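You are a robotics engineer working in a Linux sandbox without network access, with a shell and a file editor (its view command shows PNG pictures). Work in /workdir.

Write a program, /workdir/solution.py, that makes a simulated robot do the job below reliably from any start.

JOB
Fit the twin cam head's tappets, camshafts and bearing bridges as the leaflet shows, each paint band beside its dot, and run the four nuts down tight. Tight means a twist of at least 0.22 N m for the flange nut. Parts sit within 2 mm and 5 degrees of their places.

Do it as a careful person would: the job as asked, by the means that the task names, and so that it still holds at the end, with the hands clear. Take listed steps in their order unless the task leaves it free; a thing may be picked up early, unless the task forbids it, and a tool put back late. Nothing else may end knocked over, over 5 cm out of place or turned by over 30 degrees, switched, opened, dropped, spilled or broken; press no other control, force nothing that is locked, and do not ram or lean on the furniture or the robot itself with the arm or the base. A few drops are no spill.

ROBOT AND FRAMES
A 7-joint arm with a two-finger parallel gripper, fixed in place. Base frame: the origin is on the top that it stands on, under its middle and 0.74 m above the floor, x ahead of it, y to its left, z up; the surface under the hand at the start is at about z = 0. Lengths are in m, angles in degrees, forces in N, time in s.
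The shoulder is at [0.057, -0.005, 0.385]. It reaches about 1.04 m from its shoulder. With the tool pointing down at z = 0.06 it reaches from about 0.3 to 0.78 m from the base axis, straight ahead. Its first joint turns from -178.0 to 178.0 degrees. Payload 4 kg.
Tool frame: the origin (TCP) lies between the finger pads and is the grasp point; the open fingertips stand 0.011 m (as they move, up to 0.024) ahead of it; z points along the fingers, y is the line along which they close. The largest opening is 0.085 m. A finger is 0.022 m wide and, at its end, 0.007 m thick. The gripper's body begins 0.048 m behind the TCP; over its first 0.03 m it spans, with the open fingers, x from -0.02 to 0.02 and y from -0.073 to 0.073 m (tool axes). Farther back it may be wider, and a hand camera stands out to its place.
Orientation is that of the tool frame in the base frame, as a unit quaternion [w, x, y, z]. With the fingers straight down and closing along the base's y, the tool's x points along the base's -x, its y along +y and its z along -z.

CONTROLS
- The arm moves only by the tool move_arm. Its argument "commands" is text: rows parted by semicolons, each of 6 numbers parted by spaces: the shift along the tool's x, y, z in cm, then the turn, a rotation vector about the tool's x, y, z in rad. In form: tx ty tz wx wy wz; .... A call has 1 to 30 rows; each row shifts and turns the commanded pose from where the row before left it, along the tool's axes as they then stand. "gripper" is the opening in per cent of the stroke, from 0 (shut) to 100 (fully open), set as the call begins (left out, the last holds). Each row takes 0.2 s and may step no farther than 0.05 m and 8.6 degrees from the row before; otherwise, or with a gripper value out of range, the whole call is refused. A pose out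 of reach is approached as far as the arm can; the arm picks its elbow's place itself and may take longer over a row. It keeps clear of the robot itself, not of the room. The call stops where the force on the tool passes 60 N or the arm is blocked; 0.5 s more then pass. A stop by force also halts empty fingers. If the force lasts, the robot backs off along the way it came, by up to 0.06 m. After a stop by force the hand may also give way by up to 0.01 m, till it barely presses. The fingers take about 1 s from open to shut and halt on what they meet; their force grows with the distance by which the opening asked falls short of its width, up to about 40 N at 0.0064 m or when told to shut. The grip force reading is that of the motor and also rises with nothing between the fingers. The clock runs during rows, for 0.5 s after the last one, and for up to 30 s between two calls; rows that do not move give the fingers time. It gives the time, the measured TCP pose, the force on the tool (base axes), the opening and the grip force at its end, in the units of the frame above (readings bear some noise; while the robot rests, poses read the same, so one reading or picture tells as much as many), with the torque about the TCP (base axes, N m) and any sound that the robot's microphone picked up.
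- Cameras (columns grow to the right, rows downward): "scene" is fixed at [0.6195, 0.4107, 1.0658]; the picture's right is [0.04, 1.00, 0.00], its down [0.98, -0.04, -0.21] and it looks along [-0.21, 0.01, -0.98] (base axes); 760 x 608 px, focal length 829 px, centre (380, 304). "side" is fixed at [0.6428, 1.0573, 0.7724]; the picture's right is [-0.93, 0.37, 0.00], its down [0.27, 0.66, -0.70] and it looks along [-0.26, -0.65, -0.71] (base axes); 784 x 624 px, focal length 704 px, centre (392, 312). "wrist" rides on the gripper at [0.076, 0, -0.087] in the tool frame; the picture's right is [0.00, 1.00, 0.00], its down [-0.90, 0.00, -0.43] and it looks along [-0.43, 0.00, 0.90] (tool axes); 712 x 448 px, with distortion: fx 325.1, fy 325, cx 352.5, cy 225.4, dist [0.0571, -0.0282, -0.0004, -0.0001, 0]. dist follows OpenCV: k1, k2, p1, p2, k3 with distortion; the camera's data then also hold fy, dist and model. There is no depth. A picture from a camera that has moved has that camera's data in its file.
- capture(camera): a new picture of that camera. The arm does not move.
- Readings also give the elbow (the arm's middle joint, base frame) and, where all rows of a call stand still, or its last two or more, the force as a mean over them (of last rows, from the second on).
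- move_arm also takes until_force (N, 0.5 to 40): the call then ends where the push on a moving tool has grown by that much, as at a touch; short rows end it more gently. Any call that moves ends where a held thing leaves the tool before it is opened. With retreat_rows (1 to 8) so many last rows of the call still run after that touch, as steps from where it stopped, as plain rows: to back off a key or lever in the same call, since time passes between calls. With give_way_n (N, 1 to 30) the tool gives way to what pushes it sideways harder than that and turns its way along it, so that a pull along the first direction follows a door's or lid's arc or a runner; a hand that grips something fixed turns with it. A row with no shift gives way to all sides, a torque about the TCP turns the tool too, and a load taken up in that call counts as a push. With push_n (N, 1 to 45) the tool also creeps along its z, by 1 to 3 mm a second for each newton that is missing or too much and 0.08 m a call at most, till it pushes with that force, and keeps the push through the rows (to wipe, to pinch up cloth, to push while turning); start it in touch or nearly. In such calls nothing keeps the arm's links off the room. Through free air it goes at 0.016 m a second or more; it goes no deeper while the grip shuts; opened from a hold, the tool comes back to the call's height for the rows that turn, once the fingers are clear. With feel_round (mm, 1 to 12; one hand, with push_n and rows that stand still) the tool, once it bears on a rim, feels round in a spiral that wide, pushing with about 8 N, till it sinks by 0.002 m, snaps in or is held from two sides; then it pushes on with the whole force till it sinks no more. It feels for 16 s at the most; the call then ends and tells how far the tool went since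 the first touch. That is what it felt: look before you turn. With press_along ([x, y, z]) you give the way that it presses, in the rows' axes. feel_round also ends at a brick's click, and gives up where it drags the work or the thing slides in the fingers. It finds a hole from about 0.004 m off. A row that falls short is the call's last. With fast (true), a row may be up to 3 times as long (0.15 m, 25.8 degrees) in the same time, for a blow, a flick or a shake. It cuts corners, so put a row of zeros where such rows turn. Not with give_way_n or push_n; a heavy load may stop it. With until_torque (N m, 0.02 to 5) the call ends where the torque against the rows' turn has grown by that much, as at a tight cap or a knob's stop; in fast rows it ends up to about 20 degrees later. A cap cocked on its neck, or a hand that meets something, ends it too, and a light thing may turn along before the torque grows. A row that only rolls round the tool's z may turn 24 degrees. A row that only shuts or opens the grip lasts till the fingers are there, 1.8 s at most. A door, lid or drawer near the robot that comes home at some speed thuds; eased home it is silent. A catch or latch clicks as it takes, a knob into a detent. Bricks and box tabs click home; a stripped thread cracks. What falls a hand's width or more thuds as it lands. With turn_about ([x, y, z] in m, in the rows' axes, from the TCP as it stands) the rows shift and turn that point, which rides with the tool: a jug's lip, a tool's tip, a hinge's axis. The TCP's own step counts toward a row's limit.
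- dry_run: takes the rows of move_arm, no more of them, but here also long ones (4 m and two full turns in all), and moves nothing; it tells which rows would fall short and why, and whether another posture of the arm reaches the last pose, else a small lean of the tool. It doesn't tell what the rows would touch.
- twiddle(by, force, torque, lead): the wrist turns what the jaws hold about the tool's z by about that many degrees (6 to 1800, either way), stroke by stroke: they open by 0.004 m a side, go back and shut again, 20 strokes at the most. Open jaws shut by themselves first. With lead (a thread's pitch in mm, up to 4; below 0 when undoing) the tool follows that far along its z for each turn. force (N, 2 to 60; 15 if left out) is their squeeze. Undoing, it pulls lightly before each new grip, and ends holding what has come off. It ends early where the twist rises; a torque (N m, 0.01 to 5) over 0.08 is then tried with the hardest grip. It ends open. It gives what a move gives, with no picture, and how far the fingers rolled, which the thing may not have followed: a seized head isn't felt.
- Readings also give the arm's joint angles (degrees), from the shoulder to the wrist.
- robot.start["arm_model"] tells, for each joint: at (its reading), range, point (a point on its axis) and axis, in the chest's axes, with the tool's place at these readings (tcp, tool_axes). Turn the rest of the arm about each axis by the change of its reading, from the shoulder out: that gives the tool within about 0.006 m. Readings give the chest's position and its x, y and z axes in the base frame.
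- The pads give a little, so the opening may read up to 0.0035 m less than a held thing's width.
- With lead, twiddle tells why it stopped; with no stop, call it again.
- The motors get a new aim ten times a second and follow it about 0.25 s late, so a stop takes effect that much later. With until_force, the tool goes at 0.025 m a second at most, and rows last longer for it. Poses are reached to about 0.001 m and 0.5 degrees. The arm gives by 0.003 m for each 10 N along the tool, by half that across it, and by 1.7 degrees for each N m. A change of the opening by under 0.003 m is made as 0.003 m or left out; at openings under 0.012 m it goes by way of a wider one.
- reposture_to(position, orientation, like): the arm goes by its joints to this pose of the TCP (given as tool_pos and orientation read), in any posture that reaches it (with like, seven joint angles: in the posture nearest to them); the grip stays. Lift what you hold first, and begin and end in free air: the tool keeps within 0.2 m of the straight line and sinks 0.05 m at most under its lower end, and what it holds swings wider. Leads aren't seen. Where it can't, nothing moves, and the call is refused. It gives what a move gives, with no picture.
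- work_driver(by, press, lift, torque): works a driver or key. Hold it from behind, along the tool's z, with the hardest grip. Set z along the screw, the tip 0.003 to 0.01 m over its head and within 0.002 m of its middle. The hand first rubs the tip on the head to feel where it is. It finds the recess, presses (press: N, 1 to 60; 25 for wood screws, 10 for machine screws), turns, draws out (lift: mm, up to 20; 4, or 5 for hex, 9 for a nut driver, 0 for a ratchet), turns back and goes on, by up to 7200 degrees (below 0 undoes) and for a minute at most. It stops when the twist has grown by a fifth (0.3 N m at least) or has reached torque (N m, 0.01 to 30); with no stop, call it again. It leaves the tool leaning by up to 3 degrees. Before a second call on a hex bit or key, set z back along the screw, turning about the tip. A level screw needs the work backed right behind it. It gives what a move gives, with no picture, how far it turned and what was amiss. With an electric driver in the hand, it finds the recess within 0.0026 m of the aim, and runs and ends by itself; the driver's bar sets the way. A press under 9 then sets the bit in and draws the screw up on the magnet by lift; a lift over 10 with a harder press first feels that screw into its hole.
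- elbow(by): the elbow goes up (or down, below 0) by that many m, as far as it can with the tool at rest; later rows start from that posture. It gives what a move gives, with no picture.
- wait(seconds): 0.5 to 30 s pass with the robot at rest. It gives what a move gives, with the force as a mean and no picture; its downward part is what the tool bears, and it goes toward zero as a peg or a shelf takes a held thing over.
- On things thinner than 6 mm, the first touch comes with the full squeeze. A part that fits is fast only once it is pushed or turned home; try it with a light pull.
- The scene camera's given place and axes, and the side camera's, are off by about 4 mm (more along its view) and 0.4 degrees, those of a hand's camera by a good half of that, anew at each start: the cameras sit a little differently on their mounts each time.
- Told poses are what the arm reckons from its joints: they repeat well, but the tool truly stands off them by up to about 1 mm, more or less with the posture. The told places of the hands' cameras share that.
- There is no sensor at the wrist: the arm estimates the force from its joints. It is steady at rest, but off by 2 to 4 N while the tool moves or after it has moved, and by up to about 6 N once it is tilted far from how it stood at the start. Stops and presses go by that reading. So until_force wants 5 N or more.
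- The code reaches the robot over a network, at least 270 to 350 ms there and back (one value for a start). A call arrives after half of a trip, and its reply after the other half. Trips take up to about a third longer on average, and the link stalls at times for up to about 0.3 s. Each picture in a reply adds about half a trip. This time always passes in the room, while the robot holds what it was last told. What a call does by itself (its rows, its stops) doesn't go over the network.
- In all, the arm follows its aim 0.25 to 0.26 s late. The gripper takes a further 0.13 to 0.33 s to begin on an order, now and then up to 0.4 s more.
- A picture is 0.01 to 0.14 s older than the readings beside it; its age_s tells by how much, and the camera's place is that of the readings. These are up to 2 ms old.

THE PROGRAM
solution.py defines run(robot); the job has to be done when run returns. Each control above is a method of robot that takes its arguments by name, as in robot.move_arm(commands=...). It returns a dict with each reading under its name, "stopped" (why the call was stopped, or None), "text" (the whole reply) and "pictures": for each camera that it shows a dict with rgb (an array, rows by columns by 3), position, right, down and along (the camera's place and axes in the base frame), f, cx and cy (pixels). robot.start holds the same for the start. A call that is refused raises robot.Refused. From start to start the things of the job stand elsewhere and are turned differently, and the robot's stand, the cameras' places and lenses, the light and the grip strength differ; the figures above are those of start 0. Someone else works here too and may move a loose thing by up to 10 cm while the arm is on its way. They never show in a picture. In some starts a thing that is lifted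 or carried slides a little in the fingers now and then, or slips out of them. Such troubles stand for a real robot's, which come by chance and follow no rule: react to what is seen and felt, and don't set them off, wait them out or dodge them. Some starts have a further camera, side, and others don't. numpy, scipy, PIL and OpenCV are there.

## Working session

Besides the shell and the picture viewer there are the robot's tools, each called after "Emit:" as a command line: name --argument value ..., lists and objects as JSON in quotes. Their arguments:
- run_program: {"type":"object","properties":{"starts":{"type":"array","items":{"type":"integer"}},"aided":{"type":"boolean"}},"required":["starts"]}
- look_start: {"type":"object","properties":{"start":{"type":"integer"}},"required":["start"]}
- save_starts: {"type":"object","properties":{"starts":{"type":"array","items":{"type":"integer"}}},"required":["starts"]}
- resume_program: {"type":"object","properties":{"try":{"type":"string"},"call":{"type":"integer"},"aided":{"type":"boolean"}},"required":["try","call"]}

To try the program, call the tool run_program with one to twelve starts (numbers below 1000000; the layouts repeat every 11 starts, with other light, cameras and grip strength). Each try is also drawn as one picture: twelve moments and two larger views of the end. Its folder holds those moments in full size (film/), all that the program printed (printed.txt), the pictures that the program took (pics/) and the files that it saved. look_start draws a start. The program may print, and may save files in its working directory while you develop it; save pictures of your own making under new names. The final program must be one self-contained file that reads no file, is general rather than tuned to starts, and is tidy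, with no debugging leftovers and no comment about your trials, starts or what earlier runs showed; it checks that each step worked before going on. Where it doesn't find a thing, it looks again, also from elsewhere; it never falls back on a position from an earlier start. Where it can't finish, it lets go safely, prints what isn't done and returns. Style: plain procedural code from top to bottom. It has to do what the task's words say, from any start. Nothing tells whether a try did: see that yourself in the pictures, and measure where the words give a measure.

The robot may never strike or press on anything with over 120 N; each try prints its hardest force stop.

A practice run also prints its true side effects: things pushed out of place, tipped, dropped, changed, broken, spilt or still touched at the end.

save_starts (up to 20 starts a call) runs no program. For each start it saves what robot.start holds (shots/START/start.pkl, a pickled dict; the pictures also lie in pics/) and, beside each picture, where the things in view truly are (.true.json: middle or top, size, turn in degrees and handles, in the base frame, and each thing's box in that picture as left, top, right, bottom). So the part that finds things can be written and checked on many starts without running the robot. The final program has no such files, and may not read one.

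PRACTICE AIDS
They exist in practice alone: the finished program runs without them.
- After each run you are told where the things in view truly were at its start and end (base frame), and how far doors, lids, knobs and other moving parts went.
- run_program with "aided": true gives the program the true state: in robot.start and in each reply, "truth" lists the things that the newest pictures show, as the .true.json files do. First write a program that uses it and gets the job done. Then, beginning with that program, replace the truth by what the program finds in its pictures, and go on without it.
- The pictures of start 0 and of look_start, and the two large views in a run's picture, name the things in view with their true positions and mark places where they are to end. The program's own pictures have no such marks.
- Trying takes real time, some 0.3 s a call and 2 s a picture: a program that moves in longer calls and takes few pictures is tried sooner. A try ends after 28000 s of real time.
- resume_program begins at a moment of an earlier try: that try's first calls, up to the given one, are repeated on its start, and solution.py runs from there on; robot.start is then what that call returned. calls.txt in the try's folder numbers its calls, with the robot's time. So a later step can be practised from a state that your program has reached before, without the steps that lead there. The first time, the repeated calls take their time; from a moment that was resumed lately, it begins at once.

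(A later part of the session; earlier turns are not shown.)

```bash
cd /workdir && cat dev/lib.py dev/tail.py dev/build.py dev/x_short.py dev/pics.py w/t15.py; cat dev/smoke.py; ls runs
```

```text
import pickle, glob, json, time
for f in ('p1','p2','p3'): exec(compile(open('/workdir/src/%s.py'%f).read(),f,'exec'))
np.set_printoptions(precision=4, suppress=True, linewidth=200)
def load(f): return pickle.load(open(f,'rb'))
arm.bias=np.zeros(3); world.mount=(np.zeros(3),np.eye(3)); world.balance=np.ones(3,np.float32); world.fitted=[]
def truth_of(s):
    T={}
    for f in glob.glob(f'/workdir/shots/{s}/pics/*.true.json'):
        for t in json.load(open(f))['things']: T[(t['name'],tuple(t['centre']))]=t
    return list(T.values())
def draw(cam,things,name=None,sc=2):
    im=np.nan_to_num(cam.image,nan=128).clip(0,255).astype(np.uint8)[:,:,::-1]; im=cv2.resize(im,None,fx=sc,fy=sc,interpolation=cv2.INTER_CUBIC)
    for k,pose in things:
        for u,v in project(cam,outline_of(k,pose,cam)[:,0]): cv2.circle(im,(int(round((u+.5)*sc-.5)),int(round((v+.5)*sc-.5))),1,(0,255,255),-1)
    if name: cv2.imwrite(name,im)
    return im
def cam_from(f,gap=None):
    p=load(f); arm.pose=(p['p'],p['R']); arm.gap=p.get('gap',0.0852) if gap is None else gap
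    return camera_of(p,True)
def stream(f):
    out=[]
    with open(f,'rb') as h:
        while True:
            try: out.append(pickle.load(h))
            except EOFError: return out
import warnings; warnings.simplefilter('ignore')
_cache={}
def run_data(run):
    if run not in _cache: _cache[run]=(stream('/workdir/runs/%s/replies.pkl'%run),{s[0]:s for s in stream('/workdir/runs/%s/states.pkl'%run)})
    return _cache[run]
def decoded(p): return dict(p,rgb=cv2.imdecode(p['rgb'],cv2.IMREAD_COLOR))
def at(run,n):
    """restore world/arm as at picture n and return its cam"""
    R,S=run_data(run); vars(world).update(S[n][1]); vars(arm).update(S[n][2])
    name,p=list(R[n][2]['pictures'].items())[0]
    return camera_of(decoded(p),name=='wrist')
def raw(run,n): return list(map(decoded,run_data(run)[0][n][2]['pictures'].values()))[0]['rgb']
def sheet(ims,cols,name='/workdir/w/a.png'):
    H=max(i.shape[0] for i in ims);W=max(i.shape[1] for i in ims)
    ims=[cv2.copyMakeBorder(i,0,H-i.shape[0],0,W-i.shape[1],0) for i in ims]
    while len(ims)%cols: ims.append(np.zeros_like(ims[0]))
    cv2.imwrite(name,np.vstack([np.hstack(ims[k:k+cols]) for k in range(0,len(ims),cols)]))
def sh(t): return '{%s %s y%.1f n%d s%.2f m%.2f d%s %s}'%(t.kind,(t.pose[0]*1000).round(1),heading(t.pose[1][:,0])/DEG,t.count,t.share,t.match,(t.shift[:3]*1000).round(1),(t.shift[3:]/DEG).round(1))


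# ================================================================ development only
import pickle, time, traceback, warnings, sys
warnings.simplefilter('ignore')
np.set_printoptions(precision=1, suppress=True, linewidth=220)
DEV = SimpleNamespace(log=None, n=0, pic=0, clock=0, depth=0, replay=False)
def log(*a):
    print('  ' * DEV.depth + ' '.join(str(x) for x in a), file=DEV.log, flush=True)
def show(v):
    if isinstance(v, tuple) and len(v) == 2 and isinstance(v[1], np.ndarray) and v[1].shape == (3, 3):
        if v[1][2, 2] < 0:
            y, l = yaw_and_lean(v[1]); return '<%s y%.1f l%s>' % (v[0] * 1000, y / DEG, l / DEG)
        return '<%s y%.1f>' % (v[0] * 1000, heading(v[1][:, 0]) / DEG)
    if isinstance(v, SimpleNamespace):
        if hasattr(v, 'share'):
            return '{%s %s n%d s%.2f m%.2f d%s %s}' % (v.kind, show(v.pose), v.count, v.share, v.match, v.shift[:3] * 1000, v.shift[3:] / DEG)
        if hasattr(v, 'image'): return 'pic%s' % getattr(v, 'n', '?')
        return '{' + ' '.join('%s=%s' % (k, show(x)) for k, x in vars(v).items()) + '}'
    if isinstance(v, np.ndarray): return str(v * 1000)
    if isinstance(v, (float, np.floating)): return '%.4f' % v
    if isinstance(v, dict): return '..'
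    if isinstance(v, list): return '[' + ' '.join(show(x) for x in v[:4]) + ']'
    return str(v)
class Spy:
    def __init__(self, robot):
        self.robot = robot; self.start = robot.start; self.Refused = robot.Refused
        self.f = open('replies.pkl', 'wb') if not DEV.replay else None
        self.keep('start', {}, robot.start)
    def keep(self, name, kw, r):
        if self.f:
            q = dict(r); q['pictures'] = {k: dict(p, rgb=cv2.imencode('.png', p['rgb'], [cv2.IMWRITE_PNG_COMPRESSION, 1])[1]) for k, p in (r.get('pictures') or {}).items()}
            pickle.dump((name, kw, q), self.f); self.f.flush()
    def __getattr__(self, name):
        def call(**kw):
            r = getattr(self.robot, name)(**kw); DEV.n += 1
            self.keep(name, kw, r)
            if name == 'dry_run':
                if 'every row is in reach' not in r['text']: log('#%d dry' % DEV.n, r['text'][:90].replace('\n', ' '))
                return r
            if name == 'capture': DEV.pic += 1
            else: DEV.clock = r['clock']; DEV.last = r
            return r
        return call
_follow = follow
def follow(poses, **kw):
    out = _follow(poses, **kw); r = DEV.last
    skip = ('chest', 'elbow', 'orientation', 'joint', 'clock', 'tool_pos', 'wrist_force', 'torque', 'finger_gap', 'gripper_force', 'mean force')
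    log('#%d t%.1f %dr %s e%s F%s T%.2f g%.1f/%.0f j7 %.0f' % (DEV.n, r['clock'], len(poses), show(arm.pose), (arm.pose[0] - poses[-1][0]) * 1000, arm.force, arm.twist, arm.gap * 1000, r['gripper_force'], arm.last_joint / DEG),
        ' '.join('%s=%s' % (k, show(v)) for k, v in kw.items() if k != 'touching'), ' ; '.join(l[:110] for l in r['text'].split('\n') if not l.startswith(skip)))
    return out
_snapshot = snapshot
def snapshot(name='wrist'):
    before = arm.pose
    cam = _snapshot(name); cam.n = DEV.n
    log('#%d pic %s settle%s e%s' % (DEV.n, name, (arm.pose[0] - before[0]) * 1000, (arm.pose[0] - arm.aim[0]) * 1000))
    if not DEV.replay:
        pickle.dump((DEV.n, {k: v for k, v in vars(world).items()}, {k: v for k, v in vars(arm).items() if k != 'robot'}), DEV.states); DEV.states.flush()
    return cam
def traced(name, enter=True):
    f = globals()[name]
    def g(*a, **kw):
        caller = sys._getframe(1).f_code.co_name
        if name == 'fit' and caller in ('<listcomp>', 'parts_in', 'head_in'): return f(*a, **kw)
        if enter: log('>', name, *[show(x) for x in a]); DEV.depth += 1
        try: out = f(*a, **kw)
        finally: DEV.depth -= enter
        if name in ('parts_in', 'driver_in') and not out: return out
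        log('<', name, caller if name == 'fit' else '', show(out))
        return out
    globals()[name] = g
for _n in TRACE_ENTER: traced(_n)
for _n in TRACE_EXIT: traced(_n, False)
_run = run
def run(robot):
    DEV.log = DEV.log or open('log.txt', 'w'); t0 = time.time()
    if not DEV.replay: DEV.states = open('states.pkl', 'wb')
    try:
        _run(Spy(robot))
    except Exception:
        log(traceback.format_exc()); print(traceback.format_exc()[-600:])
    log('END mount', world.mount[0] * 1000, turn_of(world.mount[1]) / DEG * 10, 'balance', world.balance * 100)
    print('robot time %.0f, calls %d, pics %d, real %.0f' % (DEV.clock, DEV.n, DEV.pic, time.time() - t0))
import sys,re
src=''.join(open('/workdir/src/%s.py'%f).read() for f in ('p1','p2','p3'))
def dev_source(extra=''):
    names=set(re.findall(r'^def (\w+)',src,re.M))
    enter=[n for n in 'learn_camera find_head survey find_part fit_part pick insert run_down tighten put_back seat recover stand_up'.split() if n in names]
    exit_=[n for n in 'fit parts_in plan_for head_in tray_in calibrate height_over find_nut lower_to'.split() if n in names]
    return src+'\nTRACE_ENTER=%r\nTRACE_EXIT=%r\n'%(enter,exit_)+open('/workdir/dev/tail.py').read()+extra
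if __name__=='__main__':
    if sys.argv[1:]==['final']: out=src
    else: out=dev_source(''.join('\n'+open(f).read() for f in sys.argv[1:]))
    compile(out,'solution','exec'); open('/workdir/solution.py','w').write(out); print(len(out.split('\n')),'lines')
_steps=steps
def steps():
    s=list(_steps()); return [s[0],s[6]]
# usage: pics.py run cols scale n[@x0,y0,x1,y1] ...   -> w/a.png
import sys
exec(open('/workdir/dev/lib.py').read())
run,cols,sc=sys.argv[1],int(sys.argv[2]),float(sys.argv[3]); ims=[]
for a in sys.argv[4:]:
    r=run
    if ':' in a: r,a=a.split(':')
    n,*c=a.split('@'); im=raw(r,int(n))[:,:,::-1]
    if c: x0,y0,x1,y1=map(int,c[0].split(',')); im=im[y0:y1,x0:x1]
    im=cv2.resize(im,None,fx=sc,fy=sc,interpolation=cv2.INTER_CUBIC if sc>1 else cv2.INTER_AREA)
    cv2.putText(im,(r[9:]+' ' if r!=run else '')+n,(4,16),0,.55,(0,255,255),2); ims.append(im)
sheet(ims,cols)
exec(open('/workdir/dev/lib.py').read())
import sys
ims=[]
for a in sys.argv[1:]:
    run,n=a.split(':'); cam=at(run,int(n)); ims.append(raw(run,int(n))[:,:,::-1].copy())
    ims.append(draw(without(cam,deck_boxes(world.head)+held_boxes()),[('head',world.head)],None,1))
sheet(ims,2)
"""Kinematic smoke test: real code paths, ideal perception results."""
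import sys,os,pickle,numpy as np
sys.path.insert(0,'/workdir/dev'); import build
os.makedirs('/workdir/w/smoke',exist_ok=True); os.chdir('/workdir/w/smoke')
G={'__name__':'sol'}; exec(compile(build.dev_source(),'solution','exec'),G); globals().update({k:v for k,v in G.items() if not k.startswith('__')})
import json,glob
S=int(sys.argv[1]); st=pickle.load(open(f'/workdir/shots/{S}/start.pkl','rb'))
T={}
for f in glob.glob(f'/workdir/shots/{S}/pics/*.true.json'):
    for t in json.load(open(f))['things']: T[(t['name'],tuple(t['centre']))]=t
T=list(T.values()); h=[t for t in T if t['name']=='twin cam head'][0]; H=(vec(*h['centre'][:2],0),spin(h['yaw']*DEG))
L=[]
for t in T:
    k={'bearing bridge':'bridge','flange nut':'nut'}.get(t['name'],t['name'])
    if k in PARTS:
        A=spin((t['yaw']+90*(k=='bridge')+30*(k=='nut'))*DEG); L.append(SimpleNamespace(kind=k,pose=(vec(*t['centre'][:2],PARTS[k].rest)-0.008*A[:,0]*('cam' in k),A)))
N=[t for t in L if t.kind=='nut']
if len(N)>1: L.append(SimpleNamespace(kind='nut',pose=(2*N[-1].pose[0]-N[-2].pose[0],N[0].pose[1])))
class Fake:
    Refused=Exception; start=st
    def __init__(s):
        w,x,y,z=st['orientation']; s.P=(vec(*st['tool_pos']),Rotation.from_quat([x,y,z,w]).as_matrix()); s.gap=.085; s.t=0; s.j=st['joint angles'][6]*DEG; s.turns=0; s.tw=0
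        s.rel=(CAMERA,s.P[1].T@told_pose(st['pictures']['wrist'])[1])
    def dry_run(s,commands):
        assert len(commands.split(';'))<=30; return {'text':'every row is in reach'}
    def capture(s,camera):
        p=dict(st['pictures'][camera]); s.t+=.55
        if camera=='wrist': c=compose(s.P,s.rel); p['position']=c[0]; p['right'],p['down'],p['along']=c[1].T
        return {'pictures':{camera:p},'text':''}
    def move_arm(s,commands,gripper=None,**kw):
        rows=[np.array(r.split(),float) for r in commands.split(';')]; assert len(rows)<=30; stopped=None
        if gripper is not None:
            s.t+=1.2; s.gap=gripper*STROKE/100
            if gripper==0:
                near=[t for t in L if norm(t.pose[0]-s.P[0])<.035]
                s.gap=PARTS[near[0].kind].width if near else .013
                if near: L[:]=[t for t in L if t is not near[0]]; s.turns=0
        for v in rows:
            pure=not np.any(np.abs(v[:5])>1e-5)
            assert norm(v[:3])<=5 and norm(v[3:])<=(24 if pure else 8.6)*DEG,v
            r0=roll_of(s.P); s.P=compose(s.P,(v[:3]/100,turned(v[3:]))); s.j+=wrap(roll_of(s.P)-r0)*(1 if pure else .85); s.t+=.2*max(1,abs(v[5])/DEG/12)
            assert abs(s.j)<176*DEG,s.j/DEG
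            if s.gap<.014 and pure: s.turns+=v[5]
            s.tw=min(max(0,s.turns/DEG-2180)*.023,.5)
            if s.tw>kw.get('until_torque',9): stopped='twist as was asked'; s.turns=2180*DEG; s.tw=0; break
        s.t+=.85; x,y,z,w=Rotation.from_matrix(s.P[1]).as_quat()
        return dict(st,tool_pos=s.P[0],orientation=[w,x,y,z],finger_gap=s.gap,clock=s.t,stopped=stopped,text='',pictures={},torque=[0,0,s.tw],**{'joint angles':[0]*6+[s.j/DEG]})
def ideal(name,f):
    real=G[name]
    def g(*a,**k): return f(real(*a,**k),*a,**k)
    G[name]=g
def good(kind,pose): return SimpleNamespace(kind=kind,pose=pose,shift=np.zeros(6),spread=np.zeros(6),count=200,share=1,match=1)
G['head_in']=lambda *a:H; G['calibrate']=lambda *a:H
ideal('fit',lambda r,kind,pose,*a,**k:good(kind,pose)); ideal('convincing',lambda *a:True); ideal('mean_colour',lambda *a:np.full(3,100.))
G['parts_in']=lambda cam,kind,c,half:[good(t.kind,t.pose) for t in L if t.kind==kind and norm(t.pose[0]-c)<half]
G['DEV'].replay=True
G['run'](Fake())
002_start2
003_start0
004_start0
005_start0
006_start0
007_start0
008_start0
009_start0
010_start11
011_start0
012_start0
012_start2
013_start0
013_start2
014_start0
014_start2
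014_start6
014_start9
```

```bash
cd /workdir && ls runs/014_start0 runs/014_start0/film; head -c 1500 runs/014_start0/calls.txt; echo; sed -n 1,75p runs/014_start0/log.txt | cut -c1-260
```

```text
runs/014_start0:
calls.txt
film
film.png
log.txt
pics
printed.txt
replies.pkl
solution.py
states.pkl

runs/014_start0/film:
00_0s.png
01_18s.png
02_42s.png
03_65s.png
04_90s.png
05_117s.png
06_162s.png
07_207s.png
08_257s.png
09_319s.png
10_394s.png
11_486s.png
1 0.3 s capture
2 4.1 s move_arm
3 4.5 s capture
4 7.3 s move_arm
5 7.7 s capture
6 12.0 s move_arm
7 12.3 s capture
8 16.6 s move_arm
9 16.9 s capture
10 17.6 s capture
11 20.3 s move_arm
12 20.7 s capture
13 25.4 s move_arm
14 25.8 s capture
15 28.2 s move_arm
16 28.6 s dry_run
17 28.9 s dry_run
18 31.2 s move_arm
19 31.6 s capture
20 33.4 s move_arm
21 33.8 s capture
22 36.6 s move_arm
23 38.3 s move_arm
24 42.0 s move_arm
25 42.3 s capture
26 44.0 s move_arm
27 44.4 s capture
28 45.6 s move_arm
29 47.7 s move_arm
30 49.2 s move_arm
31 50.4 s move_arm
32 50.8 s capture
33 51.4 s dry_run
34 51.8 s dry_run
35 54.8 s move_arm
36 55.2 s capture
37 57.0 s move_arm
38 57.4 s capture
39 60.3 s move_arm
40 62.0 s move_arm
41 65.4 s move_arm
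42 65.8 s capture
43 67.4 s move_arm
44 67.8 s capture
45 69.1 s move_arm
46 71.1 s move_arm
47 72.6 s move_arm
48 73.8 s move_arm
49 74.2 s capture
50 74.8 s dry_run
51 75.2 s dry_run
52 78.7 s move_arm
53 79.0 s capture
54 80.9 s move_arm
55 81.2 s capture
56 84.1 s move_arm
57 85.7 s move_arm
58 89.6 s move_arm
59 90.0 s capture
60 91.6 s move_arm
61 92.0 s capture
62 93.2 s move_arm
63 95.3 s move_arm
64 96.8 s move_arm
65 98.0 s move_arm
66 98.4 s capture
67 99.1 s dry_run
68 99.5 s dry_run
69 103.1 s move_arm
70 103.5 s capture
71 105.3 s move_arm
72 105.7 s capture
73 108.6 s move_arm
74 110.2 s move_arm
75 117.1 s move_arm
76 117.4 s capture
77 119.2 s move_arm
78 119.5 s capture
79 120.8 s move_arm
80 122.6 s move_arm
81 124.3 s move_a
> learn_camera
  > find_head
    #1 pic scene settle[0. 0. 0.] e[0. 0. 0.]
    < head_in  <[420.9 369.2   0. ] y10.4>
    #2 t4.1 9r <[423.7 369.5 245.9] y-178.7 l[0.  0.2]> e[-0.1  0.1 -0.7] F[ 1.   1.5 -1.6] T-0.02 g85.2/0 j7 105  
    #3 pic wrist settle[-0.2 -0.6  0.6] e[-0. -0.  0.]
    < head_in  <[414.4 365.3   0. ] y10.9>
  < find_head  True
  #4 t7.3 3r <[435.4 360.7 178.8] y165.9 l[0.2 0. ]> e[ 0.7  0.5 -0.1] F[-0.5  0.9 -0.9] T0.05 g85.2/0 j7 90  
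  #5 pic wrist settle[-0.  -0.1  0.2] e[0.3 0.1 0. ]
  #6 t12.0 16r <[399.7 350.7 178.9] y45.6 l[ 0.1 -0. ]> e[-0.   0.4 -0.1] F[0.2 0.7 0.3] T-0.01 g85.2/0 j7 -13  
  #7 pic wrist settle[ 0.2 -0.   0.4] e[0.1 0.3 0.2]
  #8 t16.6 16r <[409.6 385.7 179.3] y-74.0 l[-0.  -0.2]> e[0.9 0.1 0.4] F[-0.3  0.9 -1.4] T0.05 g85.2/0 j7 -111  
  #9 pic wrist settle[-0.3 -0.4 -0.3] e[ 0.5 -0.2  0.1]
  < calibrate  <[410.9 367.8   0. ] y11.0>
  < fit learn_camera {head <[410.9 367.9   0. ] y10.9> n324 s0.96 m0.79 d[-0.   0.1  0. ] [ 0. -0. -0.]}
  < fit learn_camera {head <[410.8 367.7   0. ] y10.9> n331 s0.96 m0.79 d[-0.1 -0.   0. ] [ 0. -0. -0.]}
  < fit learn_camera {head <[411.  367.7  -0. ] y11.0> n354 s0.96 m0.78 d[ 0.1 -0.1 -0. ] [-0.  0. -0.]}
< learn_camera  True
#10 pic scene settle[0. 0. 0.] e[ 0.5 -0.2  0.1]
< tray_in  [386. 122.   6.]
< tray_in  [372. 684.   6.]
> survey [372. 684.   6.] [inlet camshaft exhaust camshaft bridge]
  #11 t20.3 8r <[365.6 647.8 250. ] y-45.1 l[-2.8  7.3]> e[-0.1  0.5 -0.1] F[ 0.2  1.8 -1.6] T0.04 g85.2/0 j7 -106  
  #12 pic wrist settle[ 0.2 -0.7  0.4] e[ 0.  -0.2  0.2]
  < parts_in  [{inlet camshaft <[302.6 673.5  32. ] y89.0> n156 s0.83 m0.49 d[0.4 4.5 0. ] [-0. -0.  1.]}]
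  < parts_in  [{exhaust camshaft <[358.9 672.7  32. ] y89.3> n180 s0.96 m0.58 d[-1.   1.3  0. ] [-0.  -0.  -0.7]}]
  < parts_in  [{bridge <[432.6 633.4  23. ] y-90.8> n108 s1.00 m0.85 d[-0.1 -0.1  0. ] [0.  0.  0.2]} {bridge <[398.7 633.8  23. ] y89.2> n108 s1.00 m0.85 d[0.1 0.2 0. ] [ 0.  -0.   0.2]}]
< survey  None
> survey [386. 122.   6.] [inlet tappet exhaust tappet nut]
  #13 t25.4 15r <[387.5 111.4 252.8] y-85.4 l[0.1 0.1]> e[ 0.7 -0.4 -0. ] F[-0.5  1.  -0.3] T0.02 g85.2/0 j7 -93  
  #14 pic wrist settle[ 0.1 -0.   0. ] e[ 0.3 -0.4 -0.1]
  < parts_in  [{inlet tappet <[328.3  90.4  29. ] y-0.0> n48 s1.00 m0.80 d[-0.4 -0.1  0. ] [ 0.  0. -0.]} {inlet tappet <[334.  41.  29.] y0.0> n48 s1.00 m0.79 d[ 0.5 -0.1  0. ] [0. 0. 0.]} {inlet tappet <[322.6 140.   29. ] y-0.0> n48 s1.00 m0.75 d[-0.3 -0.  
  < parts_in  [{exhaust tappet <[382.7  96.9  29. ] y-0.0> n47 s0.98 m0.67 d[-0.2 -0.1  0. ] [-0.  0. -0.]} {exhaust tappet <[387.7  47.1  29. ] y0.0> n46 s0.96 m0.64 d[-0.9  0.3  0. ] [0. 0. 0.]} {exhaust tappet <[371.4 195.6  29. ] y-0.0> n48 s1.00 m0.60 d[-
  < parts_in  [{nut <[437.4 103.4  19. ] y-0.6> n49 s0.91 m0.63 d[0.3 0.4 0. ] [ 0.  -0.  -0.6]} {nut <[443.1  53.6  19. ] y6.5> n45 s0.83 m0.62 d[ 0.2 -0.2  0. ] [ 0.  -0.   0.5]}]
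< survey  None
> fit_part inlet tappet <[-75.  28.  71.] y0.0> 0.0160 0.0030
  #15 t28.2 1r <[387.5 112.1 252.7] y-85.2 l[0.2 0.2]> e[ 0.2  0.3 -0.2] F[-0.5  1.1 -0.3] T0.02 g36.8/0 j7 -93 gap=0.0370 
  < plan_for  {grip=<[ 0.   0.  16.8] y0.0 l[0. 0.]> take=<[317.1 189.5  29. ] y-45.0> put=<[-75.  28.  71.] y0.0>}
  > pick {inlet tappet <[317.1 189.5  29. ] y-0.0> n48 s1.00 m0.70 d[-0.2  0.1  0. ] [ 0.  0. -0.]} {grip=<[ 0.   0.  16.8] y0.0 l[0. 0.]> take=<[317.1 189.5  29. ] y-45.0> put=<[-75.  28.  71.] y0.0>}
    #18 t31.2 7r <[317.1 189.6 169.5] y-44.8 l[-0.  -0.3]> e[-0.   0.1 -0.5] F[ 1.7  1.4 -2.3] T0.02 g36.8/0 j7 -72  
    #19 pic wrist settle[-0.  -0.1  0.2] e[-0.   0.  -0.2]
    < fit pick {inlet tappet <[317.1 190.6  29. ] y-45.0> n48 s1.00 m0.78 d[-0.7  0.8  0. ] [-0.  0. -0.]}
    #20 t33.4 4r <[317.3 190.6  81.4] y-44.9 l[-0.  -0.3]> e[ 0.2 -0.  -0.4] F[-0.2  2.3 -0.1] T0.14 g36.8/0 j7 -68  
    #21 pic wrist settle[ 0.2 -0.5  0.2] e[ 0.2 -0.3 -0.2]
    < fit pick {inlet tappet <[317.  190.6  29.3] y-45.0> n92 s0.96 m0.81 d[-0.1 -0.1  0.3] [-0.  0.  0.]}
    #22 t36.6 9r <[317.7 190.9  45.8] y-44.9 l[-0.  -0.3]> e[ 0.7  0.3 -0.3] F[ 1.5  1.6 -0.4] T0.07 g36.8/0 j7 -68 until_force=7 
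    < lower_to  -0.0003
    #23 t38.3 1r <[317.5 190.8  46. ] y-44.9 l[-0.  -0.3]> e[ 0.5  0.2 -0.1] F[1.3 1.6 0.3] T0.10 g27.6/40 j7 -68 gap=0 
  < pick  True
  > insert <[-75.  28.  71.] y0.0> 0.0160 0.0030
    #24 t42.0 14r <[332.  381.3 169.1] y10.8 l[0.  0.1]> e[-0.1 -0.2 -0.9] F[-0.1 -0.9 -1.8] T-0.01 g27.6/40 j7 -48  
    #25 pic wrist settle[0.8 0.3 0.7] e[ 0.5  0.1 -0.1]
    < fit measure_held {inlet tappet <[332.1 381.4 153.3] y10.7> n25 s0.96 m0.79 d[-0.5  0.3  0.2] [ 0.   0.1 -0. ]}
    < fit track_head {head <[410.6 368.2  -0. ] y11.0> n215 s0.92 m0.80 d[-0.2  0.5 -0. ] [-0. -0.  0.]}
    #26 t44.0 3r <[333.1 382.  115.1] y10.8 l[0. 0.]> e[ 0.8  0.2 -0.4] F[ 1.1  1.4 -0.2] T0.00 g27.6/40 j7 -48  
    #27 pic wrist settle[-0.2 -0.1  0.4] e[ 0.4  0.1 -0. ]
    < fit measure_held {inlet tappet <[332.3 381.7  99.1] y10.7> n21 s0.81 m0.76 d[0.1 0.2 0.1] [ 0.   0.1 -0. ]}
    < fit track_head {head <[410.3 368.2  -0. ] y11.1> n148 s0.78 m0.79 d[-0.2  0.  -0. ] [-0.   0.   0.1]}
    #28 t45.6 1r <[332.1 381.6 108.7] y11.3 l[ 0.1 -0.4]> e[0.1 0.2 0.3] F[ 0.6  1.7 -2.7] T0.00 g27.6/40 j7 -48  
    #29 t47.7 6r <[331.9 381.5  87.9] y11.3 l[-0.  -0.5]> e[-0.1  0.1  0.5] F[ 1.9  1.1 -1.5] T0.01 g27.6/40 j7 -48 until_force=8 
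    < lower_to  0.0005
  < insert  True
  #30 t49.2 1r <[331.8 381.6  87.8] y11.3 l[-0.  -0.5]> e[-0.2  0.2  0.4] F[ 1.7  1.  -1.1] T0.01 g37.2/0 j7 -48 gap=0.0370 
  #31 t50.4 2r <[332.4 381.6 122.8] y11.3 l[ 0.1 -0.4]> e[0.4 0.2 0.4] F[ 0.7  0.2 -1. ] T-0.04 g37.2/0 j7 -48  
  #32 pic wrist settle[ 0.1  0.1 -0.3] e[0.4 0.3 0.1]
  < fit track_head {head <[410.5 368.4  -0. ] y11.1> n152 s0.81 m0.78 d[ 0.2  0.1 -0. ] [-0. -0.  0.]}
  < fit height_over {inlet tappet <[331.4 381.4  70.3] y11.1> n47 s0.98 m0.80 d[-0.1 -0.  -0.7] [0. 0. 0.]}
  < height_over  -0.0007
< fit_part  True
> fit_part inlet tappet <[-34.2  28.   71. ] y0.0> 0.0160 0.0030
  < plan_for  {grip=<[ 0.   0.  16.8] y0.0 l[0. 0.]> take=<[322.6 140.   29. ] y-15.0> put=<[-34.2  28.   71. ] y0.0>}
  > pick {inlet tappet <[322.6 140.   29. ] y-0.0> n48 s1.00 m0.75 d[-0.3 -0.   0. ] [ 0.  0. -0.]} {grip=<[ 0.   0.  16.8] y0.0 l[0. 0.]> take=<[322.6 140.   29. ] y-15.0> put=<[-34.2  28.   71. ] y0.0>}
    #35 t54.8 11r <[322.6 139.9 170.1] y-14.9 l[-0.   0.2]> e[-0.1 -0.1  0.1] F[ 0.5  2.1 -0.8] T-0.01 g37.2/0 j7 -41  
    #36 pic wrist settle[ 0.  -0.4  0.1] e[-0.1 -0.5  0.2]
```

View /workdir/start0/pics/000_scene.png

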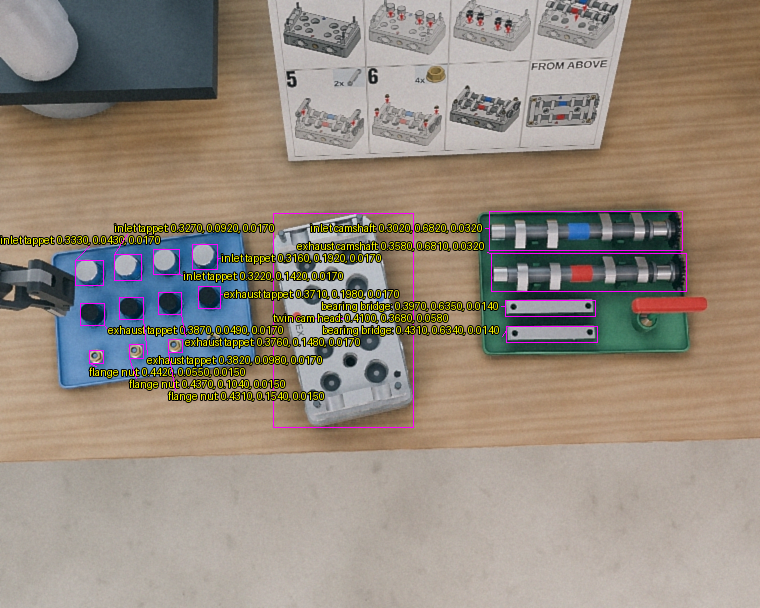

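```bash
cd /workdir && for s in 0 2 6 9; do echo == $s; grep -n "fit track_head" runs/014_start$s/log.txt | awk '{print}' | sed 's/.*fit track_head//' | sed 's/.*> n/n/' | cut -d' ' -f1-3 | tr '\n' '|' | cut -c1-900; echo; done; grep -n "fit_part exhaust camshaft" -A28 runs/014_start0/log.txt | cut -c1-230 | head -40
```

```text
== 0
n215 s0.92 m0.80|n148 s0.78 m0.79|n152 s0.81 m0.78|n239 s0.93 m0.79|n128 s0.73 m0.76|n134 s0.75 m0.77|n261 s0.95 m0.78|n203 s0.80 m0.75|n211 s0.83 m0.75|n187 s0.96 m0.81|n137 s0.87 m0.80|n187 s0.95 m0.80|n136 s0.87 m0.80|n141 s0.91 m0.80|n160 s0.92 m0.81|n104 s0.80 m0.78|n108 s0.87 m0.80|n163 s0.95 m0.79|n82 s0.73 m0.75|n84 s0.83 m0.76|n176 s0.97 m0.78|n136 s0.88 m0.77|n144 s0.88 m0.78|n134 s0.99 m0.80|n93 s0.93 m0.78|n87 s0.91 m0.79|n54 s0.90 m0.81|n59 s0.81 m0.78|n67 s0.85 m0.78|n18 s0.95 m0.61|n19 s1.00 m0.61|n21 s1.00 m0.64|n20 s1.00 m0.60|n17 s1.00 m0.55|n19 s1.00 m0.54|n16 s0.94 m0.53|n20 s1.00 m0.61|n17 s1.00 m0.58|n18 s1.00 m0.58|n21 s1.00 m0.61|n20 s1.00 m0.61|n18 s1.00 m0.57|n16 s1.00 m0.50|n18 s1.00 m0.54|

== 2
n219 s0.95 m0.81|n148 s0.82 m0.81|n154 s0.84 m0.82|n258 s0.94 m0.80|n209 s0.82 m0.79|n208 s0.83 m0.79|n266 s0.96 m0.81|n214 s0.84 m0.79|n212 s0.85 m0.80|n174 s0.95 m0.80|n130 s0.82 m0.77|n146 s0.94 m0.81|n166 s0.97 m0.82|n108 s0.85 m0.79|n113 s0.90 m0.81|n182 s0.97 m0.81|n115 s0.80 m0.78|n116 s0.83 m0.81|n165 s0.96 m0.80|n105 s0.91 m0.78|n125 s0.92 m0.78|n132 s0.98 m0.81|n88 s0.82 m0.78|n83 s0.82 m0.81|n71 s0.93 m0.78|n63 s0.93 m0.78|n65 s0.76 m0.77|n21 s0.88 m0.65|n18 s0.82 m0.64|n21 s1.00 m0.67|n14 s1.00 m0.45|n16 s1.00 m0.47|n14 s1.00 m0.45|n15 s1.00 m0.36|n15 s0.94 m0.37|n13 s0.81 m0.48|n12 s1.00 m0.31|n12 s1.00 m0.36|n12 s1.00 m0.30|n11 s0.92 m0.33|n12 s1.00 m0.34|n13 s1.00 m0.36|

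== 6
n215 s0.98 m0.81|n139 s0.79 m0.79|n148 s0.84 m0.81|n254 s0.95 m0.80|n178 s0.77 m0.79|n182 s0.80 m0.78|n258 s0.95 m0.80|n201 s0.79 m0.79|n202 s0.83 m0.79|n126 s0.93 m0.78|n115 s0.90 m0.78|n111 s0.93 m0.79|n162 s0.98 m0.80|n99 s0.81 m0.80|n107 s0.88 m0.81|n177 s0.99 m0.79|n113 s0.81 m0.77|n115 s0.85 m0.81|n161 s0.98 m0.80|n100 s0.88 m0.79|n115 s0.92 m0.80|n92 s0.96 m0.79|n65 s0.78 m0.78|n74 s0.94 m0.82|n69 s0.95 m0.81|n47 s0.84 m0.80|n77 s0.80 m0.79|n22 s0.92 m0.61|n20 s0.87 m0.63|n23 s0.96 m0.62|n20 s0.87 m0.61|n13 s0.76 m0.60|n17 s0.85 m0.57|n12 s0.80 m0.43|n18 s0.82 m0.63|n18 s1.00 m0.58|n18 s0.95 m0.57|n17 s0.85 m0.59|n18 s0.82 m0.59|n19 s0.95 m0.59|n13 s0.76 m0.51|n22 s0.96 m0.70|

== 9
n214 s0.97 m0.82|n132 s0.75 m0.80|n141 s0.81 m0.81|n215 s0.94 m0.80|n135 s0.77 m0.75|n146 s0.79 m0.76|n259 s0.94 m0.78|n172 s0.71 m0.74|n200 s0.80 m0.77|n98 s0.98 m0.80|n22 s0.92 m0.78|n100 s1.00 m0.79|n27 s0.87 m0.75|n49 s0.98 m0.70|n161 s0.96 m0.81|n93 s0.76 m0.78|n92 s0.77 m0.79|n160 s0.96 m0.80|n103 s0.75 m0.74|n117 s0.88 m0.79|n173 s0.96 m0.79|n110 s0.71 m0.73|n129 s0.82 m0.77|n49 s1.00 m0.82|n11 s0.79 m0.40|n49 s1.00 m0.81|n10 s0.77 m0.32|n51 s0.98 m0.77|n12 s0.86 m0.37|n48 s0.98 m0.81|n9 s0.82 m0.34|n50 s1.00 m0.81|n9 s0.82 m0.34|n52 s0.98 m0.78|n12 s0.86 m0.34|n53 s1.00 m0.78|n9 s0.75 m0.32|n53 s1.00 m0.79|n11 s0.85 m0.34|n50 s1.00 m0.77|n11 s0.79 m0.42|n49 s1.00 m0.83|n10 s0.91 m0.34|n49 s1.00 m0.84|n11 s0.79 m0.38|n50 s1.00 m0.79|n12 s0.92 m0.35|n51 s1.00 m0.80|n11 s0.85 m0.35|n52 s1.00 m0.78|n9 s1.00 m0.27|n53 s1.00 m0.76|n11 s1.00 m0.28|

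352:> fit_part exhaust camshaft <[  0. -28.  86.] y0.0> 0.0140 0.0015
353-  < plan_for  {grip=<[ 5.5  0.  16.6] y0.0 l[6. 0.]> take=<[358.9 672.7  32. ] y89.3> put=<[  0. -28.  86.] y0.0>}
354-  > pick {exhaust camshaft <[358.9 672.7  32. ] y89.3> n180 s0.96 m0.58 d[-1.   1.3  0. ] [-0.  -0.  -0.7]} {grip=<[ 5.5  0.  16.6] y0.0 l[6. 0.]> take=<[358.9 672.7  32. ] y89.3> put=<[  0. -28.  86.] y0.0>}
355-    #181 t268.3 13r <[359.  677.6 169.8] y89.2 l[5.7 0.2]> e[ 0.1 -0.6 -0.2] F[ 1.7  1.2 -1.3] T-0.03 g27.9/0 j7 18  
356-    #182 pic wrist settle[-0.6  0.4 -0.2] e[-0.4 -0.2 -0.3]
357-    < fit pick {exhaust camshaft <[359.1 672.4  32.2] y89.4> n186 s0.99 m0.61 d[-0.3 -0.2  0.2] [0.  0.  0.1]}
358-    #183 t270.7 4r <[359.4 677.5  85. ] y89.2 l[6. 0.]> e[ 0.3 -0.4  0.1] F[-0.1 -0.2 -1.6] T0.02 g27.9/0 j7 17  
359-    #184 pic wrist settle[-0.   0.3  0.1] e[ 0.2 -0.2  0.1]
360-    < fit pick {exhaust camshaft <[359.1 672.5  33.3] y89.3> n315 s0.89 m0.59 d[ 0.2 -0.   1.1] [-0. -0. -0.]}
361-    #185 t274.0 9r <[358.6 677.5  50. ] y89.2 l[6. 0.]> e[-0.6 -0.5 -0. ] F[ 0.1  1.1 -1.1] T0.01 g27.9/0 j7 17 until_force=7 
362-    < lower_to  -0.0000
363-    #186 t275.6 1r <[359.  677.5  50.5] y89.2 l[6. 0.]> e[-0.2 -0.5  0.5] F[ 0.1  1.2 -0.8] T0.02 g20.0/40 j7 17 gap=0 
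364-  < pick  True
365-  > insert <[  0. -28.  86.] y0.0> 0.0140 0.0015
366-    #187 t279.8 16r <[420.6 340.8 170.2] y11.0 l[5.6 0. ]> e[ 0.2 -0.2  0.2] F[ 1.1  0.6 -5.9] T0.05 g20.0/39 j7 -49  
367-    #188 pic wrist settle[ 0.1  0.2 -0.6] e[ 0.2 -0.  -0.4]
368-    < fit measure_held {exhaust camshaft <[415.1 340.  152.2] y11.1> n58 s0.97 m0.62 d[-0.7  0.3 -0.2] [0.  0.1 0. ]}
369-    < fit track_head {head <[411.1 367.6   0. ] y11.1> n18 s0.95 m0.61 d[ 0.8 -0.   0. ] [0.  0.  0.1]}
370-    > find_head
371-      #189 t282.1 4r <[407.5 367.8 246.7] y-2.7 l[0.1 0.1]> e[-0.1  0.3  0.1] F[ 1.8  0.3 -6.7] T-0.05 g20.0/40 j7 -56  
372-      #190 pic wrist settle[ 0.2 -0.3 -0.4] e[ 0.1 -0.  -0.3]
373-      < head_in  <[410.9 367.3   0. ] y10.9>
374-    < find_head  True
375-    #191 t285.1 4r <[421.2 340.6 169.8] y10.8 l[5.9 0.1]> e[-0.5 -0.1 -0.2] F[ 1.2  1.9 -6.7] T0.03 g20.0/40 j7 -49  
376-    #192 pic wrist settle[0.1 0.  0.1] e[-0.4 -0.1 -0.1]
377-    < fit measure_held {exhaust camshaft <[415.6 339.6 152.5] y10.9> n58 s0.97 m0.60 d[-0.1  0.  -0.1] [-0.   0.1 -0. ]}
378-    < fit track_head {head <[410.4 367.5   0. ] y10.8> n19 s1.00 m0.61 d[-0.5  0.3  0. ] [ 0.  -0.  -0.1]}
379-    > find_head
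380-      #193 t287.4 4r <[408.3 367.9 246.8] y-2.4 l[0.1 0.1]> e[0.2 0.5 0.3] F[ 0.2  0.6 -5.7] T-0.07 g20.0/39 j7 -56  
```

```bash
cd /workdir && python3 w/t15.py 014_start0:188 014_start0:190 014_start0:27
```

```text
(no output)
```

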